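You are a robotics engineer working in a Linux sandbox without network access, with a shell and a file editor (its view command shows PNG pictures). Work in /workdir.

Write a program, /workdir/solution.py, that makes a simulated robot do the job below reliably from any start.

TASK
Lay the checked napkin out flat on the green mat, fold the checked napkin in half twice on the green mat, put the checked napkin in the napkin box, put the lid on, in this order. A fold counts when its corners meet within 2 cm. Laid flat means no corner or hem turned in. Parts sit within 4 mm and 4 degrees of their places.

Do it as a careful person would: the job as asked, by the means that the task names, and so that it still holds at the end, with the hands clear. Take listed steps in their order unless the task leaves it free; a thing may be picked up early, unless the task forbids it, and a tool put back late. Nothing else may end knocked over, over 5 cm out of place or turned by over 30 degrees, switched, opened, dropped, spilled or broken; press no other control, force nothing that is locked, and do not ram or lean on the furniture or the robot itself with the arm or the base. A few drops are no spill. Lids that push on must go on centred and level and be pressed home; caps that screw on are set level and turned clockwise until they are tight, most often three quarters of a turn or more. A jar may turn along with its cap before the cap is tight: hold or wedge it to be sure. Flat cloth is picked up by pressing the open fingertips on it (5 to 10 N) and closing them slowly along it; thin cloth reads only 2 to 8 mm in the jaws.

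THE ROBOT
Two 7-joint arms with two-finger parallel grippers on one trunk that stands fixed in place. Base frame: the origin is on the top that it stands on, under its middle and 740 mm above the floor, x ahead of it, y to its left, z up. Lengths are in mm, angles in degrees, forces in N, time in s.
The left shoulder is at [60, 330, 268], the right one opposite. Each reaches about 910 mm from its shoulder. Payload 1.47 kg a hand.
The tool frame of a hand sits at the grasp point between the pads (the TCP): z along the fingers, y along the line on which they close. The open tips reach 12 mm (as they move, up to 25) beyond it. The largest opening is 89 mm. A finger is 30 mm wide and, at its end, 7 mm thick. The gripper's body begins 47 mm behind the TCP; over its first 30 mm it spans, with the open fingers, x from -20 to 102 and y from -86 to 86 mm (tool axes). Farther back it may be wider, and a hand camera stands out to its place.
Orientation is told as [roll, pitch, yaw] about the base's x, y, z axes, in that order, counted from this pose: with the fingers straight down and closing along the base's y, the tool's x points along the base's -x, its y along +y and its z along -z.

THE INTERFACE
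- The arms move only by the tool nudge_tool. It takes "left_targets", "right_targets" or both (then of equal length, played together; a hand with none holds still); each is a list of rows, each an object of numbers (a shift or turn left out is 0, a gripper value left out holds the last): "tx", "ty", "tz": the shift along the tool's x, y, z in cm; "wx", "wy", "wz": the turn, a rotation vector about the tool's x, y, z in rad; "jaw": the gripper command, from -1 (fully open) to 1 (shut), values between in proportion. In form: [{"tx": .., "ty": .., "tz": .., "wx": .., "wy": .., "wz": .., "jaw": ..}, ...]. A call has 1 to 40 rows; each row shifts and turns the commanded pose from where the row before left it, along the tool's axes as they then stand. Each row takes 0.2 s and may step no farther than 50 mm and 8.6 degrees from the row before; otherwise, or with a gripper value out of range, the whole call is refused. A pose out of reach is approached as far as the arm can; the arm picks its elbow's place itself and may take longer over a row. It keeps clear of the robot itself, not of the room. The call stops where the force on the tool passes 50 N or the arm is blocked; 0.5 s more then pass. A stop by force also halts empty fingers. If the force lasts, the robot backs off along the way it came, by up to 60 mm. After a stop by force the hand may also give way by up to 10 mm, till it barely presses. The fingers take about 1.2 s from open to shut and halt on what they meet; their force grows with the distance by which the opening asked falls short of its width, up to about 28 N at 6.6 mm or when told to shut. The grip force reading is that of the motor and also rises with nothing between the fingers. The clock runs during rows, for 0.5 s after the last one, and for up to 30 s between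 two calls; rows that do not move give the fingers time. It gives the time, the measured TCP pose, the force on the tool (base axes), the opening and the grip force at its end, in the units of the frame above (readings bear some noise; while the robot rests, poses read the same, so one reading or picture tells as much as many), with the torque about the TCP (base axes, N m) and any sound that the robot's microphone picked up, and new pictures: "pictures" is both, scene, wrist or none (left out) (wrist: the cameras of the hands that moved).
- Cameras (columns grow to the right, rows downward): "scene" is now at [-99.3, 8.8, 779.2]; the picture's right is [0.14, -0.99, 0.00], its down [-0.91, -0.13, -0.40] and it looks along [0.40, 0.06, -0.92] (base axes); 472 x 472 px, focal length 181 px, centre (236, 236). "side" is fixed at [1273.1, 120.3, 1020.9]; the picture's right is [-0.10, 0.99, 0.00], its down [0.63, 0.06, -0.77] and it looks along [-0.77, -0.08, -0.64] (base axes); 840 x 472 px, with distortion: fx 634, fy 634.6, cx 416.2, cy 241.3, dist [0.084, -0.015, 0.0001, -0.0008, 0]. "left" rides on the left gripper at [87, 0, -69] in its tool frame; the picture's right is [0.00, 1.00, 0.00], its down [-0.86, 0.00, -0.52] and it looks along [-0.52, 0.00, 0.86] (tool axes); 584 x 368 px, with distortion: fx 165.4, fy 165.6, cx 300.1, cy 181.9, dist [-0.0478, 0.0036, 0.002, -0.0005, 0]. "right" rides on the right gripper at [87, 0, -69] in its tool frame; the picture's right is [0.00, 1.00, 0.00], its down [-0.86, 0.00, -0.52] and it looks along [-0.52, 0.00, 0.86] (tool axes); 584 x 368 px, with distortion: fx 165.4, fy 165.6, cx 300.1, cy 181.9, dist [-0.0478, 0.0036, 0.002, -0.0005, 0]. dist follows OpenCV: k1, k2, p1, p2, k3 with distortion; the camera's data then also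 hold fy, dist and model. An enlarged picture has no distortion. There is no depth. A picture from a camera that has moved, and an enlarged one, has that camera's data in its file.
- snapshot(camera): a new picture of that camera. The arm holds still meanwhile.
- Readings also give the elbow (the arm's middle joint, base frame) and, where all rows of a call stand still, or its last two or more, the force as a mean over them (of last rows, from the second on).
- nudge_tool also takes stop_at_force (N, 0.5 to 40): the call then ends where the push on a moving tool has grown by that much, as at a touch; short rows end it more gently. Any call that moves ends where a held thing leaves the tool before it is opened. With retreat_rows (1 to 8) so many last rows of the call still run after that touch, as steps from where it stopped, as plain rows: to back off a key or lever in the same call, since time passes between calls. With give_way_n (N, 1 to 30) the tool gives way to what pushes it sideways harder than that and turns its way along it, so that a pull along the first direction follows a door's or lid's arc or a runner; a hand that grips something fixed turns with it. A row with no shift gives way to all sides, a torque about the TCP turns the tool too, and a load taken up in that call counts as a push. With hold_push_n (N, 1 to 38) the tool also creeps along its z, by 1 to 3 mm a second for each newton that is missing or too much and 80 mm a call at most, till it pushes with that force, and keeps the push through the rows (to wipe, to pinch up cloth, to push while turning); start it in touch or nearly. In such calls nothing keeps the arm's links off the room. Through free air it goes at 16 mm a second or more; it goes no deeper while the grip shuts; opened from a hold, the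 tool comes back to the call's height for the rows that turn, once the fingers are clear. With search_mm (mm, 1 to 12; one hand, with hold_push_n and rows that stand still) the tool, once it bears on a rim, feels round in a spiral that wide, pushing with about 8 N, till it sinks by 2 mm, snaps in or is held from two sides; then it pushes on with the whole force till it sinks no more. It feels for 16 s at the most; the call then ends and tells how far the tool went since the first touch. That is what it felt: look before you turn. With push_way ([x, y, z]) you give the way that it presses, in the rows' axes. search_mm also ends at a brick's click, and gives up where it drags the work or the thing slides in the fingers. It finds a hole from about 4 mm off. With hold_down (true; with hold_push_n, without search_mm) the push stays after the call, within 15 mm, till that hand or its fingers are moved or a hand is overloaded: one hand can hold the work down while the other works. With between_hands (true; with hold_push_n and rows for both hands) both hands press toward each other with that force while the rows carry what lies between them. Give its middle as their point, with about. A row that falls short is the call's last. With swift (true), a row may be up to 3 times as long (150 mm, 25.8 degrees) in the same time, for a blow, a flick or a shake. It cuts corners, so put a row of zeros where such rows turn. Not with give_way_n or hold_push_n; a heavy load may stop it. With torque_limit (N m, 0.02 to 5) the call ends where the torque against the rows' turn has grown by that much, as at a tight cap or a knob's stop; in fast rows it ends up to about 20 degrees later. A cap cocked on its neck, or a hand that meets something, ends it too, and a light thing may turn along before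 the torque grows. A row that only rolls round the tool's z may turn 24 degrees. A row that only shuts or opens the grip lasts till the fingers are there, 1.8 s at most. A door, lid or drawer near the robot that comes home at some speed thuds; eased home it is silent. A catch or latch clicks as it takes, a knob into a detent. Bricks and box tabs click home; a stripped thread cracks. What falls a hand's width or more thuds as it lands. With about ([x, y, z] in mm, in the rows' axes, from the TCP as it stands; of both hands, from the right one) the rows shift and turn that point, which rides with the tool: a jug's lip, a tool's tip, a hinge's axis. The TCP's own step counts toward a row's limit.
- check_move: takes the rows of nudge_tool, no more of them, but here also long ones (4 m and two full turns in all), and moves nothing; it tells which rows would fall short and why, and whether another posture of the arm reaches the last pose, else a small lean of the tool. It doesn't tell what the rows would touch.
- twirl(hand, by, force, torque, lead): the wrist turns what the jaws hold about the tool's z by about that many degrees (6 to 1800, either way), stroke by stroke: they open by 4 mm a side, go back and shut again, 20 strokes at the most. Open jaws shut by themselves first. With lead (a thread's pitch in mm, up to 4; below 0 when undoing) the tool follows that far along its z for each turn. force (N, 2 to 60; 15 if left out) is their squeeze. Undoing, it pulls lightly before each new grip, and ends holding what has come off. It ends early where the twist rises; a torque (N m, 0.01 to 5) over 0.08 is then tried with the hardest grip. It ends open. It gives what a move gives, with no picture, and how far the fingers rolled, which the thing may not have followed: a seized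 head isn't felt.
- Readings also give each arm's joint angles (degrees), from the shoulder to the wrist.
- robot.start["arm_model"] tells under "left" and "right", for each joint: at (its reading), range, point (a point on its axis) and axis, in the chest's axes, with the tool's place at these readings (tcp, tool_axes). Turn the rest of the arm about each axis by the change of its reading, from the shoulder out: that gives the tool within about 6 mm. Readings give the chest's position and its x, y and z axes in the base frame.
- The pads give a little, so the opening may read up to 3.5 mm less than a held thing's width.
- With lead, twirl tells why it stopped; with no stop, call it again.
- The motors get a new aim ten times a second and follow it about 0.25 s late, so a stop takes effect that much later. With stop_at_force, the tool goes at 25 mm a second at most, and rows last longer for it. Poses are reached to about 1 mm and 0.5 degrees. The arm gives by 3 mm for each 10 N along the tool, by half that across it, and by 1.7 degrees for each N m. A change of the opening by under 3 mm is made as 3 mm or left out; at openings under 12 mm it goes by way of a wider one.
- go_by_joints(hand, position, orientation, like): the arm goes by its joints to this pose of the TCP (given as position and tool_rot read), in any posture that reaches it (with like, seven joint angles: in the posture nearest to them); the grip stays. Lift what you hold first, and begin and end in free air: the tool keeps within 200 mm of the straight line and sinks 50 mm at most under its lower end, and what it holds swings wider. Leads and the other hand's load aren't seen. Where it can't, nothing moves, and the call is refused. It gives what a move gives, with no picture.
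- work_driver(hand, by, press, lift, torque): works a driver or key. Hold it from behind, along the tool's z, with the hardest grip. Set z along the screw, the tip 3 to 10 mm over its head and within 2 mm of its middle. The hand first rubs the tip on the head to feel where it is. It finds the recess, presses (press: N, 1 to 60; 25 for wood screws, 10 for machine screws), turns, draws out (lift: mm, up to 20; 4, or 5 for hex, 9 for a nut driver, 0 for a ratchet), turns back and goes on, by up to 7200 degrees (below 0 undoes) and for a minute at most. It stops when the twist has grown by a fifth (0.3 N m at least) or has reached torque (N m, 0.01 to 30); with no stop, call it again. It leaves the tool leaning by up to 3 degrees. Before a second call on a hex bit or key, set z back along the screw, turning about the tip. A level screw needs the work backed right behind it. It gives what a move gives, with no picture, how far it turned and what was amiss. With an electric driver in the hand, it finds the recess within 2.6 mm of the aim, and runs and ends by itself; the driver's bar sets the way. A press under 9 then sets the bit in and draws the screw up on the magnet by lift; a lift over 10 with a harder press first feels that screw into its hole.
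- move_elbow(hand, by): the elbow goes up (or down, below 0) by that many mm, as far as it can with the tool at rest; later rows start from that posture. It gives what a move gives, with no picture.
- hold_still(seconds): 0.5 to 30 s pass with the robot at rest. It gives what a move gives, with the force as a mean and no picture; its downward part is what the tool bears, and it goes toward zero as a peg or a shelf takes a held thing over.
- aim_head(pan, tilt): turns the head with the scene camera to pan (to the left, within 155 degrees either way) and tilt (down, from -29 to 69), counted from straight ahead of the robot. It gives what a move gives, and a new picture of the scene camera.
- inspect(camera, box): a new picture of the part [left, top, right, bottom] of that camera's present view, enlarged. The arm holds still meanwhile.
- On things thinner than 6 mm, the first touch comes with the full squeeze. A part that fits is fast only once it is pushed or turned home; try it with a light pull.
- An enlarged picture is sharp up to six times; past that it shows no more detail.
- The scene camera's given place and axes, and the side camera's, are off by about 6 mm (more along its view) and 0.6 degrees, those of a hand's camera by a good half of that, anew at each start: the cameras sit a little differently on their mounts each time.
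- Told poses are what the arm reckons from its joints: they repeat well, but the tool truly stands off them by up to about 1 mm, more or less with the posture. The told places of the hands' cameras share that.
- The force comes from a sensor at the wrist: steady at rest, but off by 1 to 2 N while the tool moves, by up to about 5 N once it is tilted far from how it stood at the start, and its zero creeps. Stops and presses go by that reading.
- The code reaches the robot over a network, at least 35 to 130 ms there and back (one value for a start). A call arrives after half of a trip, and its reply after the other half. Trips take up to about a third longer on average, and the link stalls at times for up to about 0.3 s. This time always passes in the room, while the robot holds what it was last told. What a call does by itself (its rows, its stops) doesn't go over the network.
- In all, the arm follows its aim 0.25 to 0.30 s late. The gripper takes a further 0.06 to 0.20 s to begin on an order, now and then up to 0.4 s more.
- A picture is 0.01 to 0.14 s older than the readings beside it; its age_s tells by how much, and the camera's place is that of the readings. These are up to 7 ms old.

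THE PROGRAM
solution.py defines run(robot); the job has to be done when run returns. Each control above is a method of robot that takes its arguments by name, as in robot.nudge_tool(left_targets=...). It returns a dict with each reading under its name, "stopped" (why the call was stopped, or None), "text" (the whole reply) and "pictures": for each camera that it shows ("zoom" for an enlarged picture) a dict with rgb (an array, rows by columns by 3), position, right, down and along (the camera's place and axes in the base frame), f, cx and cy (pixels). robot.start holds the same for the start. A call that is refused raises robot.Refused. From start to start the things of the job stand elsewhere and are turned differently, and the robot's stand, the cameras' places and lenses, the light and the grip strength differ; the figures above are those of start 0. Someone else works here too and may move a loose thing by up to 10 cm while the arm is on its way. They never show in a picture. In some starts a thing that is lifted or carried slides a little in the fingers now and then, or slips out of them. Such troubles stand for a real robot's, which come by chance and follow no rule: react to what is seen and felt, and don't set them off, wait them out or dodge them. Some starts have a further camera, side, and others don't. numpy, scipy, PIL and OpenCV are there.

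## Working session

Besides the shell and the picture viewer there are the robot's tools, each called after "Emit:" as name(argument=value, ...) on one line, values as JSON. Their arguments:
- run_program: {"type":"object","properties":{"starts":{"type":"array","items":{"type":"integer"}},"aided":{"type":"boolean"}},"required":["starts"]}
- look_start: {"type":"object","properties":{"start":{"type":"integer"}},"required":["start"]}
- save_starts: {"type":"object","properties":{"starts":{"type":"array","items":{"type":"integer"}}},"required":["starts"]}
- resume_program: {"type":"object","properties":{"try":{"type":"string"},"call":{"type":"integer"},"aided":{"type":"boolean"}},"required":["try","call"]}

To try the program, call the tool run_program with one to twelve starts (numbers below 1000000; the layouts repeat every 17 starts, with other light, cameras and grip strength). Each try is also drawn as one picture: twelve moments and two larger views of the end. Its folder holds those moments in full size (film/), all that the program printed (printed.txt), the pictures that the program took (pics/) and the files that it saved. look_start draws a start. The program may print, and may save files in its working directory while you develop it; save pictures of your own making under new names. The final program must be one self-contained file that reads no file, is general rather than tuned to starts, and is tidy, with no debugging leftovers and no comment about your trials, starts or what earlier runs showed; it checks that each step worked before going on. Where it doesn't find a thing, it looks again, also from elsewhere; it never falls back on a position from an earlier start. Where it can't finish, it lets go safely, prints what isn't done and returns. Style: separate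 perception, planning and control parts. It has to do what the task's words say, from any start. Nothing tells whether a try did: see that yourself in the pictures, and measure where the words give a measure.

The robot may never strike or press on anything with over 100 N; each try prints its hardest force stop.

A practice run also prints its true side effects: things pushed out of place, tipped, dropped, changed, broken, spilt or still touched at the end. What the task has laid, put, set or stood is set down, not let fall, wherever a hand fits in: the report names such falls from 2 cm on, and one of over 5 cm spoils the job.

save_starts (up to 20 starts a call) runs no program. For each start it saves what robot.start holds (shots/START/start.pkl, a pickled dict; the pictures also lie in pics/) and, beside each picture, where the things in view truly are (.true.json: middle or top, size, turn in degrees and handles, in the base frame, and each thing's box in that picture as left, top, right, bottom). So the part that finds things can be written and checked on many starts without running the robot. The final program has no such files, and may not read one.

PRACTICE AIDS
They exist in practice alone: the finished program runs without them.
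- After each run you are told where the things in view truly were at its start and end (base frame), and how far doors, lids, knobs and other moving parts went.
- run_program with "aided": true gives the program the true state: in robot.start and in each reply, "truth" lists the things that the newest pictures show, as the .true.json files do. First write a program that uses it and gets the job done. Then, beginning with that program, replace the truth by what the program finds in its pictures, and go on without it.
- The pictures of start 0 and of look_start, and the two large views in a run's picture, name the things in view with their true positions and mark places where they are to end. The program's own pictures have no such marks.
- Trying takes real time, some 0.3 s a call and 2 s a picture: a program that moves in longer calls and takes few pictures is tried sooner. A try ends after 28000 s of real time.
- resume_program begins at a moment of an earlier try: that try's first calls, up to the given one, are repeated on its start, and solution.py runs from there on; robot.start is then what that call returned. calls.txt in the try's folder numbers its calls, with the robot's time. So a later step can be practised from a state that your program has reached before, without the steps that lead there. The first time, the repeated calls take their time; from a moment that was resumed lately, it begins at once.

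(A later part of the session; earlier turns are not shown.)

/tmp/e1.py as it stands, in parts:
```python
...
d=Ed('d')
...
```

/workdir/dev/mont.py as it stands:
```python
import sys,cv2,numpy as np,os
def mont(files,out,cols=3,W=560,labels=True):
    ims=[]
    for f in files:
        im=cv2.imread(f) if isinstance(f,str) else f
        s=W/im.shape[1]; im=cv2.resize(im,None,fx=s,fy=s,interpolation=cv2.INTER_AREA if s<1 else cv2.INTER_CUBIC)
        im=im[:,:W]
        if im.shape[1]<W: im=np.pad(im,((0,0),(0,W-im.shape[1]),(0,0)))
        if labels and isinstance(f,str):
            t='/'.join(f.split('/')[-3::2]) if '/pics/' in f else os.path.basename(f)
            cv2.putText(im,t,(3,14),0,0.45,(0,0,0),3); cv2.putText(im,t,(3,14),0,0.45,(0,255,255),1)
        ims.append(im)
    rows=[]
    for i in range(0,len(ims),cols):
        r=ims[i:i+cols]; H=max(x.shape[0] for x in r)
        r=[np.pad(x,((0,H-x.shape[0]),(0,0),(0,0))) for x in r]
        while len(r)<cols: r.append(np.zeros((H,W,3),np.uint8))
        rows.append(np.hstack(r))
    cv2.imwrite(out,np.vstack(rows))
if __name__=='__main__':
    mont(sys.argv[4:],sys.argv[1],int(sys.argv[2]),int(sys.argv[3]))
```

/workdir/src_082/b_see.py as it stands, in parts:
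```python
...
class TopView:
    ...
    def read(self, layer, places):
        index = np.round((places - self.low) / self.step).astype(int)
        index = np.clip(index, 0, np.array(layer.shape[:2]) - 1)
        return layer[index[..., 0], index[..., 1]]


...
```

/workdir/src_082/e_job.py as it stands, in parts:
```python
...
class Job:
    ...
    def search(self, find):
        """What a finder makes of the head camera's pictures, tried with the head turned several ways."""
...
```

```bash
cd /workdir; grep -n -B6 -A14 "INFO scoop" runs/082_start30/log.txt | cut -c1-200 | head -40; ls runs/082_start30 runs/082_start30/pics | tr '\n' ' '
```

```text
306-[215 1162s c385.8] check 7 
307-    ! every row is in reach
308-  NOTE REL before [[120, 77, 1], [119, 78, 10], [126, 78, 8], [123, 69, 4]]
309-[216 1166s c388.0] nudge 6  l:[333.6 -93.   28. ] [-3.2  0.1 88.6] F[0.0, 1.0, 0.4] M[-0.12, -0.02, -0.02] o42.2 g1 j[33, -31, -12]
310-[217 1169s c389.1] nudge 2 {'hold_push_n': 5} l:[334.4 -93.7  25.4] [-3.3  0.2 88.6] F[0.3, 1.7, 3.2] M[-0.11, -0.05, -0.02] o42.2 g0 j[33, -31, -11]
311-[218 1187s c394.1] nudge 22  l:[352.7 -94.7  27.2] [-3.2  0.  88.5] F[-0.9, 1.1, 3.1] M[-0.13, -0.03, -0.03] o9.9 g26 j[32, -31, -14]
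312:  NOTE INFO scoop 9.9 3.1
313-[219 1202s c397.6] nudge 14  l:[360.  -94.4  27.3] [-3.2  0.  88.4] F[-0.1, 1.2, 0.8] M[-0.12, -0.02, -0.02] o9.5 g26 j[32, -31, -14]
314:  NOTE INFO scoop 9.5 0.8
315-[220 1222s c401.1] nudge 14  l:[364.9 -95.1  26.7] [-3.2  0.2 88.6] F[-0.4, 0.2, 2.7] M[-0.14, 0.01, 0.0] o9.1 g26 j[32, -31, -15]
316:  NOTE INFO scoop 9.1 2.7
317-[221 1227s c401.9] nudge 1  l:[365.7 -94.7  41.2] [-3.1  0.1 88.7] F[-0.1, 1.1, -0.1] M[-0.14, -0.02, -0.02] o9.1 g26 j[33, -29, -16]
318-[222 1262s c407.2] nudge 23  l:[146.1 -80.5  39.3] [17.9 -0.2 88.7] F[-0.1, 0.8, 0.3] M[-0.08, -0.05, 0.03] o9.1 g26 j[50, -1, -21]
319-[223 1271s c408.9] nudge 3  l:[146.2 -80.5  39.3] [17.9 -0.2 88.8] F[-0.1, 1.0, 0.1] M[-0.12, -0.03, 0.02] o22.4 g0 j[50, -1, -21]
320-[224 1277s c410.6] nudge 5  l:[163.5 -81.2 108.8] [17.8 -0.2 88.8] F[-0.3, 1.1, -0.1] M[-0.12, -0.05, 0.02] o22.4 g0 j[58, 9, -27]
321-[225 1279s c412.4] nudge 5  l:[195.1 -83.  229.9] [ -0.2  -0.2 108.2] F[-0.2, 0.8, -0.2] M[-0.11, -0.03, -0.02] o88.5 g0 j[60, 13, -10] r:[ 299.9 -479.7  260.8] [  -0.2    0.  -179.9] F[0.1, 0.0, 
322-[226 1281s c412.4] snaps  {'camera': 'left'}
323-  TRUE napkin [[279, -12, 7], [264, -9, 14], [279, -12, 13], [277, -19, 10]] open 0.25 top 30.0 d [17, 15, 8, 8, 6, 17]
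324-[227 1282s c412.4] inspe  {'camera': 'left', 'box': [209, 4, 414, 218]}
325-  NOTE locate box True Block(centre=array([195.5, -82.6]), yaw=np.float64(88.79511251118134), side=np.float64(201.8653227302352), top=40.0, foot=0.0)
326-[228 1286s c417.2] nudge 18  l:[301.8 480.7 259.7] [  0.2   0.2 179.5] F[0.0, 1.0, 0.1] M[-0.12, 0.0, -0.03] o88.5 g0 j[0, 0, -33] r:[190.2 -82.5 299.4] [  0.2  12.1 179.9] F[0.1, 0.4, 0.6] M[-0.0
327-[229 1288s c417.2] snaps  {'camera': 'right'}
328-[230 1288s c417.2] inspe  {'camera': 'right', 'box': [235, 91, 367, 212]}
329-  NOTE STAGE packed call 230
330-  NOTE REL end [[-78, 81, 7], [-93, 83, 14], [-78, 81, 13], [-80, 74, 10]]
runs/082_start30: calls.txt film film.png log.txt peek_0168_hang_r.png peek_0184_open_l.png peek_0186_swept_l.png peek_0190_hang_l.png pics printed.txt solution.py state_0073.pkl state_0085.pkl state_0098.pkl state_0111.pkl state_0125.pkl state_0138.pkl state_0173.pkl state_0195.pkl state_0230.pkl state_0244.pkl top_01.png top_02.png top_03.png top_04.png top_05.png top_06.png top_07.png top_08.png top_09.png top_10.png top_11.png top_12.png  runs/082_start30/pics: 000_left.json 000_left.png 000_right.json 000_right.png 000_scene.json 000_scene.png 000_side.json 000_side.png 003_scene.json 003_scene.png 005_scene.json 005_scene.png 007_scene.json 007_scene.png 009_left.json 009_left.png 010_zoom.json 010_zoom.png 013_left.json 013_left.png 014_zoom.json 014_zoom.png 016_left.json 016_left.png 017_zoom.json 017_zoom.png 020_left.json 020_left.png 021_zoom.json 021_zoom.png 023_left.json 023_left.png 024_zoom.json 024_zoom.png 027_right.json 027_right.png 028_zoom.json 028_zoom.png 030_right.json 030_right.png 031_zoom.json 031_zoom.png 034_right.json 034_right.png 035_zoom.json 035_zoom.png 037_right.json 037_right.png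 039_zoom.json 039_zoom.png 041_right.json 041_right.png 042_zoom.json 042_zoom.png 045_right.json 045_right.png 047_left.json 047_left.png 050_left.json 050_left.png 051_zoom.json 051_zoom.png 063_left.json 063_left.png 064_zoom.json 064_zoom.png 067_right.json 067_right.png 069_right.json 069_right.png 070_zoom.json 070_zoom.png 083_right.json 083_right.png 084_zoom.json 084_zoom.png 086_right.json 086_right.png 087_zoom.json 087_zoom.png 102_right.json 102_right.png 103_zoom.json 103_zoom.png 117_right.json 117_right.png 118_zoom.json 118_zoom.png 134_right.json 134_right.png 135_zoom.json 135_zoom.png 150_right.json 150_right.png 151_zoom.json 151_zoom.png 165_right.json 165_right.png 166_zoom.json 166_zoom.png 180_right.json 180_right.png 181_zoom.json 181_zoom.png 189_right.json 189_right.png 190_zoom.json 190_zoom.png 200_zoom.json 200_zoom.png 205_right.json 205_right.png 206_zoom.json 206_zoom.png 217_zoom.json 217_zoom.png 220_zoom.json 220_zoom.png 224_zoom.json 224_zoom.png 228_right.json 228_right.png 229_zoom.json 229_zoom.png 232_left.json 232_left.png 233_zoom.json 233_zoom.png 244_left.json 244_left.png 245_zoom.json 245_zoom.png 247_right.json 247_right.png 248_zoom.json 248_zoom.png 250_left.json 250_left.png 263_left.json 263_left.png 264_zoom.json 264_zoom.png 266_right.json 266_right.png 267_zoom.json 267_zoom.png 270_left.json 270_left.png 271_zoom.json 271_zoom.png 281_left.json 281_left.png 282_zoom.json 282_zoom.png 285_right.json 285_right.png 286_zoom.json 286_zoom.png 288_right.json 288_right.png 289_zoom.json 289_zoom.png 295_right.json 295_right.png 
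```

```bash
cd /workdir; python3 dev/mont.py v/m.png 4 480 runs/082_start30/top_11.png runs/082_start30/top_12.png runs/082_start30/pics/229_zoom.png runs/082_start31/top_1[23].png runs/082_start19/top_{09,10}.png runs/082_start18/top_09.png; ls runs/082_start31/top* runs/082_start18/top*
```

```text
runs/082_start18/top_01.png
runs/082_start18/top_02.png
runs/082_start18/top_03.png
runs/082_start18/top_04.png
runs/082_start18/top_05.png
runs/082_start18/top_06.png
runs/082_start18/top_07.png
runs/082_start18/top_08.png
runs/082_start18/top_09.png
runs/082_start18/top_10.png
runs/082_start31/top_01.png
runs/082_start31/top_02.png
runs/082_start31/top_03.png
runs/082_start31/top_04.png
runs/082_start31/top_05.png
runs/082_start31/top_06.png
runs/082_start31/top_07.png
runs/082_start31/top_08.png
runs/082_start31/top_09.png
runs/082_start31/top_10.png
runs/082_start31/top_11.png
runs/082_start31/top_12.png
```

View /workdir/v/m.png

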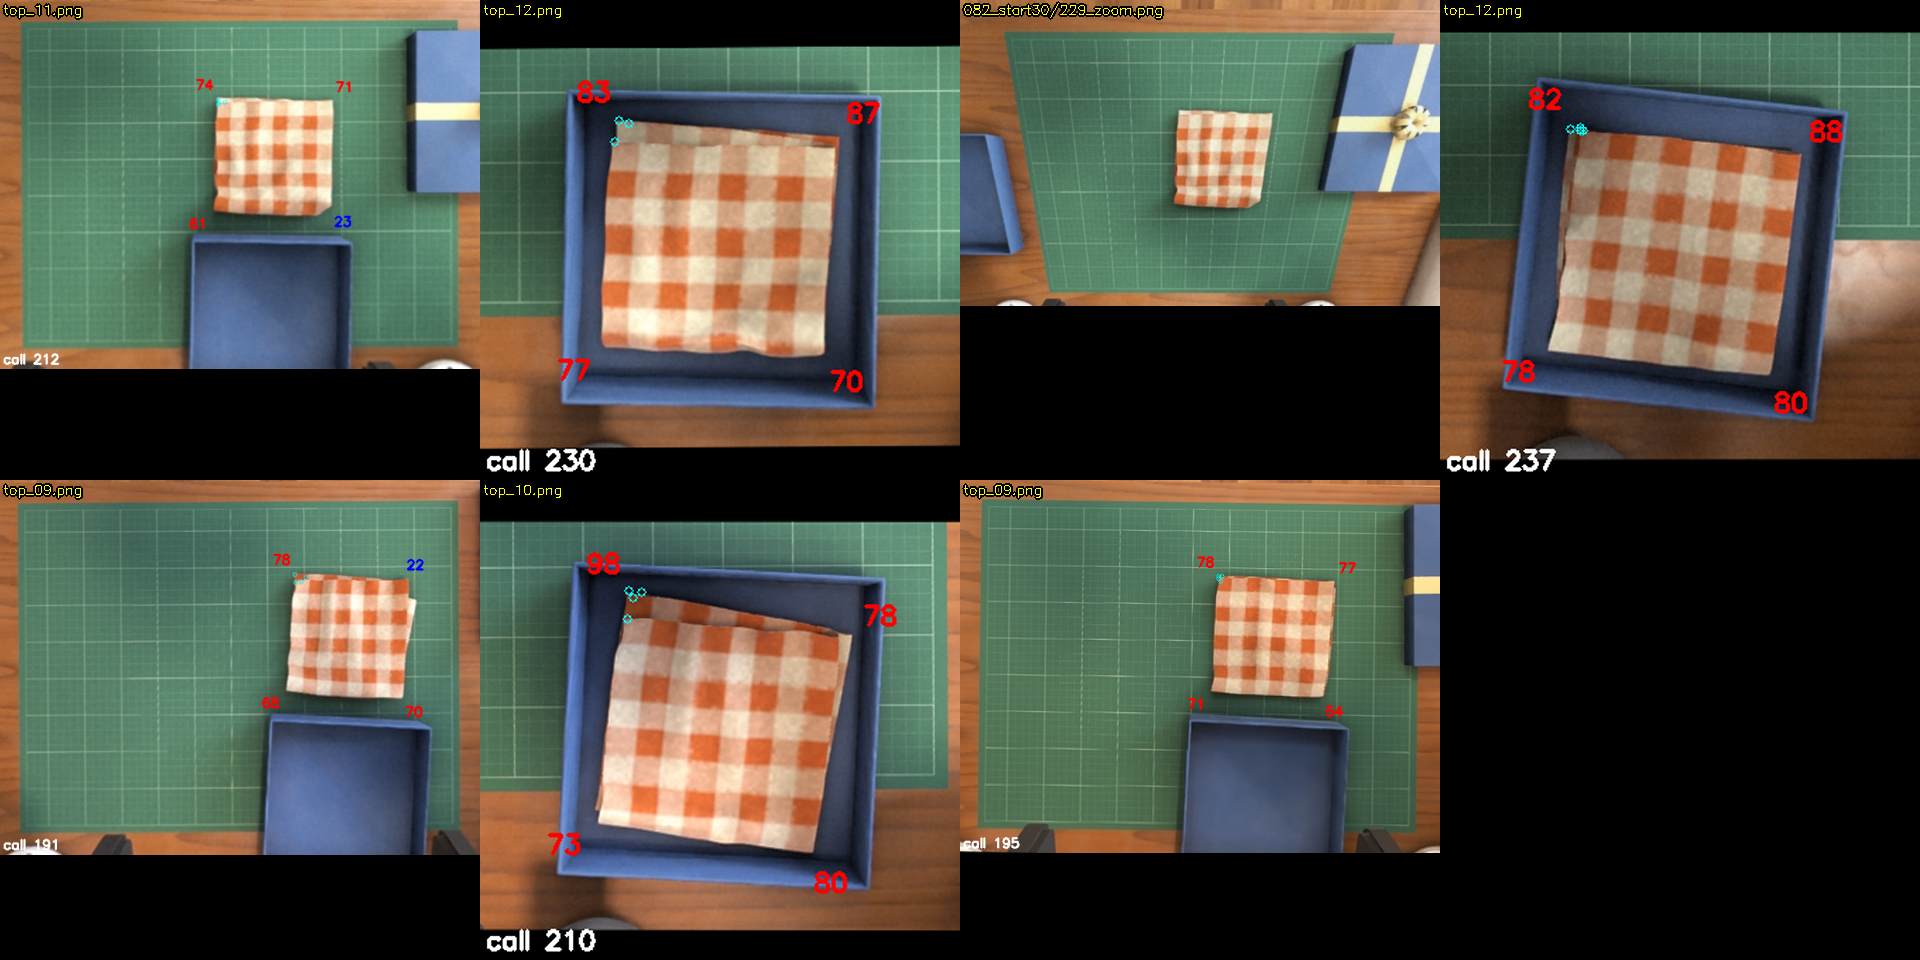

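```bash
cd /workdir; python3 - <<'E'
import glob,re,numpy as np
def parse(l):
    m=re.search(r'([lr]):\[([^\]]*)\] \[([^\]]*)\] F\[([^\]]*)\] M\[([^\]]*)\] o([\d.]+)',l)
    f=lambda s:np.array([float(x) for x in s.replace(',',' ').split()])
    return m.group(1),f(m.group(2)),f(m.group(3)),f(m.group(4)),f(m.group(5)),float(m.group(6))
for f in sorted(glob.glob('runs/07[89]*/log.txt')+glob.glob('runs/08*/log.txt')):
    L=open(f).read().split('\n')
    for i,l in enumerate(L):
        if 'INFO scoop' in l and 'hold_push' in L[i-2]:
            k=i-2
            while 'hold_push' in L[k]: k-=1
            a,b,c=parse(L[k]),parse(L[i-2]),parse(L[i-1])
            dF,dM=b[3]-a[3],b[4]-a[4]
            inw=(c[1]-b[1])[:2]; inw/=np.linalg.norm(inw)
            n=np.array([-inw[1],inw[0]])
            lever=lambda dF,dM:-(dM[:2]@n+0.024*(dF[:2]@inw))/dF[2]*1000
            print(f.split('/')[1],a[0],'z',b[1][2],'rot',b[2][:2],'F',dF.round(1),'lever',round(lever(dF,dM)),'| z',c[1][2],'F',(c[3]-a[3]).round(1),'o',c[5])
E
grep -h -A1 "hold_push_n': 8" runs/082_start30/log.txt | cut -c1-260 | head -12
```

```text
078_start8 l z 25.1 rot [-2.9  0.1] F [-0.3  0.9  4.9] lever -16 | z 27.2 F [-1.1  0.2  6.1] o 2.3
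079_start0 l z 25.1 rot [-3.2 -0.1] F [-0.3  2.8  6. ] lever -16 | z 26.6 F [-1.   0.   5.2] o 4.0
079_start1 l z 25.5 rot [-3.1  0. ] F [-1.   1.5  4.8] lever -15 | z 27.0 F [-1.6  0.1  4.7] o 3.6
079_start10 l z 24.8 rot [-2.8 -0.1] F [-0.7  3.   6.5] lever -30 | z 26.6 F [-0.8  0.1  4.2] o 8.0
079_start12 l z 25.1 rot [-2.9 -0.1] F [-0.5  1.8  5.1] lever -18 | z 26.9 F [-1.6  0.2  4.5] o 10.8
079_start14 l z 26.5 rot [-3.3  0.1] F [-0.4  0.9  3.3] lever -14 | z 28.4 F [-0.7 -0.4  2.8] o 10.1
079_start15 l z 25.4 rot [-2.9  0. ] F [-1.6  1.3  4.6] lever 0 | z 27.2 F [-0.9  0.   4.5] o 10.0
079_start5 l z 25.6 rot [-3.  0.] F [0.1 1.6 4.4] lever -19 | z 27.0 F [-1.3  0.7  4.7] o 3.2
079_start7 l z 24.9 rot [-2.9  0. ] F [-0.3  1.4  4.5] lever -23 | z 26.2 F [-1.1  0.6  4.5] o 3.2
082_start18 l z 25.7 rot [-3.  -0.2] F [-0.5  0.5  2.5] lever -11 | z 27.4 F [-1.1  0.   3.7] o 10.1
082_start19 l z 25.2 rot [-2.9  0.1] F [-1.2  2.4  6.2] lever -16 | z 26.7 F [-1.8  0.3  5.7] o 9.2
082_start25 l z 25.2 rot [-3.1 -0.2] F [-0.3  1.2  4.6] lever -7 | z 27.0 F [-1.8 -0.8  4.7] o 9.5
082_start26 l z 25.7 rot [-3.  0.] F [-1.   1.1  4. ] lever -4 | z 27.1 F [-0.5  0.2  3.5] o 10.1
082_start30 l z 25.4 rot [-3.3  0.2] F [0.3 0.7 2.8] lever 8 | z 27.2 F [-0.9  0.1  2.7] o 9.9
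082_start31 l z 25.5 rot [-3.3  0. ] F [0.1 0.9 4.6] lever -32 | z 26.8 F [-1.   0.   3.8] o 2.8
[141 806s c244.4] nudge 2 {'hold_push_n': 8} l:[301.1 141.8  26. ] [ -0.1   0.3 -90.1] F[-1.9, 1.6, 10.3] M[-0.02, 0.1, -0.01] o11.8 g0 j[80, 32, 106] r:[ 299.4 -136.2   26.5] [  0.1  -0.1 -90.1] F[-1.1, -2.4, 13.4] M[-0.1, 0.03, 0.01] o12.2 g0 j[7, 1, -51]
[142 814s c247.5] nudge 12  l:[269.8 143.   18.2] [  0.9  -0.1 -90.1] F[2.1, 3.0, 9.9] M[0.08, -0.22, -0.03] o73.0 g3 j[76, 40, 104] r:[ 270.4 -136.1   17.9] [  0.4  -0.1 -90.4] F[1.9, -0.5, 8.4] M[-0.02, -0.17, -0.01] o73.3 g2 j[9, 2, -48]
--
[146 822s c253.2] nudge 2 {'hold_push_n': 8} l:[506.  156.7  26.4] [  0.    0.  -89.8] F[-2.2, 0.6, 11.0] M[0.01, 0.13, -0.01] o12.2 g0 j[48, -38, 138] r:[ 507.2 -128.4   26.7] [  0.    0.2 -89.5] F[-1.9, -0.6, 8.0] M[-0.08, -0.01, -0.01] o12.2 g0 j[0, 0, -67]
[147 830s c256.2] nudge 12  l:[532.8 157.4  17.7] [ -0.2   0.  -90.1] F[-2.1, 1.4, 8.3] M[0.05, 0.2, 0.0] o73.3 g3 j[44, -39, 136] r:[ 534.7 -129.4   18.8] [ -0.3  -0.1 -89.9] F[-1.1, -0.7, 7.4] M[-0.06, 0.3, 0.04] o72.6 g2 j[0, 0, -67]
--
[177 968s c315.5] nudge 2 {'hold_push_n': 8} l:[395.3  10.   19.3] [ -0.2  -0.1 -95.2] F[-1.3, 1.7, 10.2] M[0.03, 0.15, -0.02] o73.0 g3 j[109, 65, 85]
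[178 973s c316.7] nudge 3  r:[ 381.9 -117.    27.6] [ 0.2 -0.2 84.5] F[-0.3, 0.1, 0.7] M[-0.01, -0.04, 0.0] o30.0 g0 j[45, -18, 142]
--
[185 1044s c334.5] nudge 15 {'hold_push_n': 8} l:[397.    7.4  26.7] [  0.2  -0.2 -95.2] F[0.5, 1.3, 8.4] M[-0.05, -0.02, -0.01] o6.1 g4 j[108, 65, 86]
  NOTE INFO sweep [('left', 6.1, 8.4)]
--
```

```bash
cd /workdir; cat > dev/lev.py <<'E'
import glob,re,sys,numpy as np
np.set_printoptions(precision=1,suppress=True,linewidth=220)
def parse(l,h=None):
    m=re.search(r'(%s):\[([^\]]*)\] \[([^\]]*)\] F\[([^\]]*)\] M\[([^\]]*)\] o([\d.]+)'%(h or '[lr]'),l)
    if not m: return None
    f=lambda s:np.array([float(x) for x in s.replace(',',' ').split()])
    return m.group(1),f(m.group(2)),f(m.group(3)),f(m.group(4)),f(m.group(5)),float(m.group(6))
for f in sorted(sum((glob.glob(a+'/log.txt') for a in sys.argv[1:]),[])):
    L=open(f).read().split('\n')
    for i,l in enumerate(L):
        if 'INFO sweep' in l:
            k=i
            while 'REL before' not in L[k] and k>0: k-=1
            if k==0: continue
            before=np.array(eval(L[k].split('before')[1]))
            j=k+1
            while 'hold_push' not in L[j]: j+=1
            a=parse(L[j-1]); 
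            if not a: continue
            h=a[0]
            while 'hold_push' in L[j+1] and parse(L[j+1],h): j+=1
            b=parse(L[j],h); c=parse(L[i-1],h) or parse(L[i-2],h)
            e=next((x for x in L[i:i+40] if 'REL end' in x),None)
            if not e or not c: continue
            end=np.array(eval(e.split('end')[1]))
            y=np.radians(b[2][2]+90); inw=np.array([np.cos(y),np.sin(y)]); inw*=np.sign(inw[0]); n=np.array([-inw[1],inw[0]])
            dF,dM=b[3]-a[3],b[4]-a[4]
            lever=-(dM[:2]@n+0.017*(dF[:2]@inw))/dF[2]*1000
            tilt=b[2][:2]
            print(f.split('/')[1].ljust(12),h,'rot',b[2],'F',dF,'lever %4.0f'%lever,'o',c[5],'shift %4.1f'%((c[1]-b[1])[:2]@inw),'Fend',c[3]-a[3],'| before',before[:,0],'end',end[:,0],'diff %4.0f'%(end[2:,0].mean()-end[:2,0].mean()-(before[2:,0].mean()+before[:2,0].mean())))
E
python3 dev/lev.py runs/07[6-9]* runs/08*
```

```text
078_start8   l rot [ -0.1  -0.1 -90.1] F [-1.8  1.5 12.7] lever  -16 o 87.1 shift -0.7 Fend [-1.8  0.1  8.6] | before [-156 -155  159  160] end [116 148 149 162] diff   20
078_start8   l rot [ -0.1  -0.1 -90.1] F [-1.8  1.5 12.7] lever  -16 o 8.4 shift  0.7 Fend [-1.6  0.8  9.6] | before [-156 -155  159  160] end [116 148 149 162] diff   20
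078_start8   l rot [ -0.1  -0.1 -90.1] F [-1.8  1.5 12.7] lever  -16 o 62.4 shift  0.1 Fend [-1.1  0.8  8. ] | before [-156 -155  159  160] end [116 148 149 162] diff   20
078_start8   l rot [ -0.1  -0.1 -90.1] F [-1.8  1.5 12.7] lever  -16 o 8.4 shift  0.3 Fend [-1.3  0.9  9.8] | before [-156 -155  159  160] end [116 148 149 162] diff   20
079_start0   l rot [ -0.2  -0.1 -90.1] F [-0.7  2.2 11.7] lever  -14 o 2.6 shift  0.3 Fend [ 1.2 -0.2  6.3] | before [-125 -156  163  153] end [154 153 171 159] diff   -6
079_start1   l rot [  0.1  -0.2 -96.3] F [-0.1  0.9  4. ] lever   -0 o 6.5 shift  0.7 Fend [-0.5 -1.6  5.4] | before [-122 -155  155  153] end [132 158 167 165] diff    6
079_start10  l rot [ -0.1  -0.1 -96.5] F [-1.1  1.5  8.7] lever   -5 o 3.2 shift  0.5 Fend [-0.3 -0.6  7.4] | before [-134 -155  164  147] end [142 146 181 164] diff   18
079_start12  l rot [ -0.2   0.  -96. ] F [-1.1  2.5 10.6] lever  -12 o 3.2 shift  0.4 Fend [-0.2 -0.8  7.9] | before [-162 -157  154  153] end [180 162 159 158] diff   -6
079_start14  l rot [  -0.1    0.  -100.8] F [-1.   0.7  5.9] lever  -21 o 10.3 shift  0.3 Fend [-0.4  0.3  4.4] | before [-164 -152  152  158] end [179 141 170 170] diff   13
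079_start15  l rot [  0.1  -0.2 -99.4] F [-0.6  1.6  5.6] lever  -16 o 6.0 shift  0.7 Fend [-1.1  0.7  7. ] | before [-130 -155  159  155] end [137 154 165 161] diff    3
079_start5   l rot [  0.1  -0.1 -95.5] F [-0.8  0.9  7.5] lever   -9 o 3.2 shift -0.1 Fend [ 0.  -0.2  8.1] | before [-154 -152  154  157] end [163 158 167 166] diff    4
079_start6   l rot [ -0.1   0.1 -97.8] F [-1.   1.5  8.1] lever   -9 o 2.9 shift  0.7 Fend [-0.5 -0.2  8. ] | before [-160 -151  151  152] end [157 144 137 137] diff  -10
079_start7   l rot [  0.    0.  -95.8] F [-0.6  1.6 10.3] lever  -26 o 7.2 shift  0.2 Fend [-0.9 -0.3  7. ] | before [-157 -155  156  155] end [170 156 167 165] diff    4
080_start8   r rot [ 0.1 -0.3 90.1] F [-1.2  0.4  8.4] lever    0 o 8.0 shift  0.0 Fend [-1.2  0.4  8.4] | before [-156 -155  159  160] end [154 156 170 183] diff   18
082_start17  l rot [ -0.2   0.1 -92.3] F [-1.5  1.7  9.7] lever  -13 o 3.3 shift  1.1 Fend [-0.7 -0.4  7.6] | before [-155 -149  157  157] end [151 153 177 164] diff   14
082_start18  l rot [ -0.2   0.  -96.3] F [-1.2  1.9  9.8] lever  -17 o 3.1 shift  1.1 Fend [-0.6  0.3  7.7] | before [-155 -157  161  157] end [166 158 165 162] diff   -2
082_start19  l rot [  0.    0.1 -94.9] F [-1.   2.   9.7] lever  -12 o 8.0 shift  1.8 Fend [ 1.3 -0.2  5.4] | before [-152 -157  153  161] end [166 159 157 168] diff   -2
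082_start21  l rot [ -0.1   0.  -91.6] F [-1.4  1.6 10.1] lever  -14 o 3.2 shift  0.9 Fend [-0.6 -0.1  8.2] | before [-147 -155  162  159] end [145 142 181 165] diff   20
082_start25  l rot [ -0.3  -0.1 -92.6] F [-1.2  2.  11.8] lever  -18 o 3.0 shift  1.6 Fend [-1.  -0.3  9. ] | before [-153 -154  161  154] end [163 155 166 160] diff    0
082_start26  l rot [  0.1   0.  -91.2] F [0.3 1.8 4.6] lever  -14 o 5.3 shift  0.6 Fend [-0.3  0.3  6.4] | before [-147 -156  160  158] end [153 165 168 165] diff    0
082_start30  l rot [ -0.2  -0.1 -95.2] F [-1.4  1.3 10. ] lever  -12 o 6.1 shift  1.9 Fend [0.4 0.9 8.2] | before [-147 -156  158  159] end [156 153 152 159] diff   -6
082_start31  l rot [ -0.1   0.1 -95.3] F [-1.4  1.6  7.2] lever   -9 o 2.8 shift  2.1 Fend [ 0.6 -0.1  6.6] | before [-153 -158  160  154] end [161 157 166 162] diff    4
082_start33  l rot [  0.1  -0.1 -97.9] F [-0.8  1.4  5. ] lever  -25 o 10.0 shift  1.0 Fend [-2.4  0.8  5.3] | before [-159 -157  157  152] end [171 161 215 159] diff   24
```

```bash
cd /workdir; python3 - <<'E'
import cv2,glob,re,numpy as np
rows=[]
for s in (17,21,18,25):
    d=f'runs/082_start{s}'; L=open(d+'/log.txt').read()
    call=int(re.search(r'STAGE folded twice call (\d+)',L).group(1))
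    tiles=[]
    for tag in ('open','swept'):
        tiles.append(cv2.resize(cv2.imread(sorted(glob.glob(d+f'/peek_*_{tag}_*.png'))[0]),(480,336)))
    tiles.append(cv2.resize(cv2.imread(sorted(glob.glob(d+f'/peek_*_hang_*.png'))[1]),(490,336)))
    n=len(re.findall(r'STAGE|NOTE plan (square|iron)',L))
    tops=sorted(glob.glob(d+'/top_*.png'))
    rows.append((tiles,tops,s))
    print(s,call,len(tops))
idx={17:9,21:9,18:7,25:None}
out=[]
for tiles,tops,s in rows:
    best=None
    for t in tops:
        im=cv2.imread(t)
        if im.shape[1]<600: continue
        hsv=cv2.cvtColor(im,cv2.COLOR_BGR2HSV); m=((hsv[...,0]<25)|(hsv[...,1]<50))&(hsv[...,2]>120); m[:45]=0;m[-45:]=0;m[:,:45]=0;m[:,-140:]=0
        m=cv2.morphologyEx(m.astype(np.uint8),cv2.MORPH_OPEN,np.ones((9,9)))
        c=max(cv2.findContours(m,0,2)[0],key=cv2.contourArea); (x,y),(w,h),a=cv2.minAreaRect(c)
        if 150<w<190 and 150<h<190 and cv2.contourArea(c)>0.85*w*h and best is None: best=cv2.resize(im[int(y)-112:int(y)+112,int(x)-112:int(x)+112],(336,336))
    out.append(np.hstack(tiles+[best if best is not None else np.zeros((336,336,3),np.uint8)]))
cv2.imwrite('v/m.png',np.vstack(out))
E
```

```text
17 207 14
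21 198 15
18 178 10
25 251 15
```

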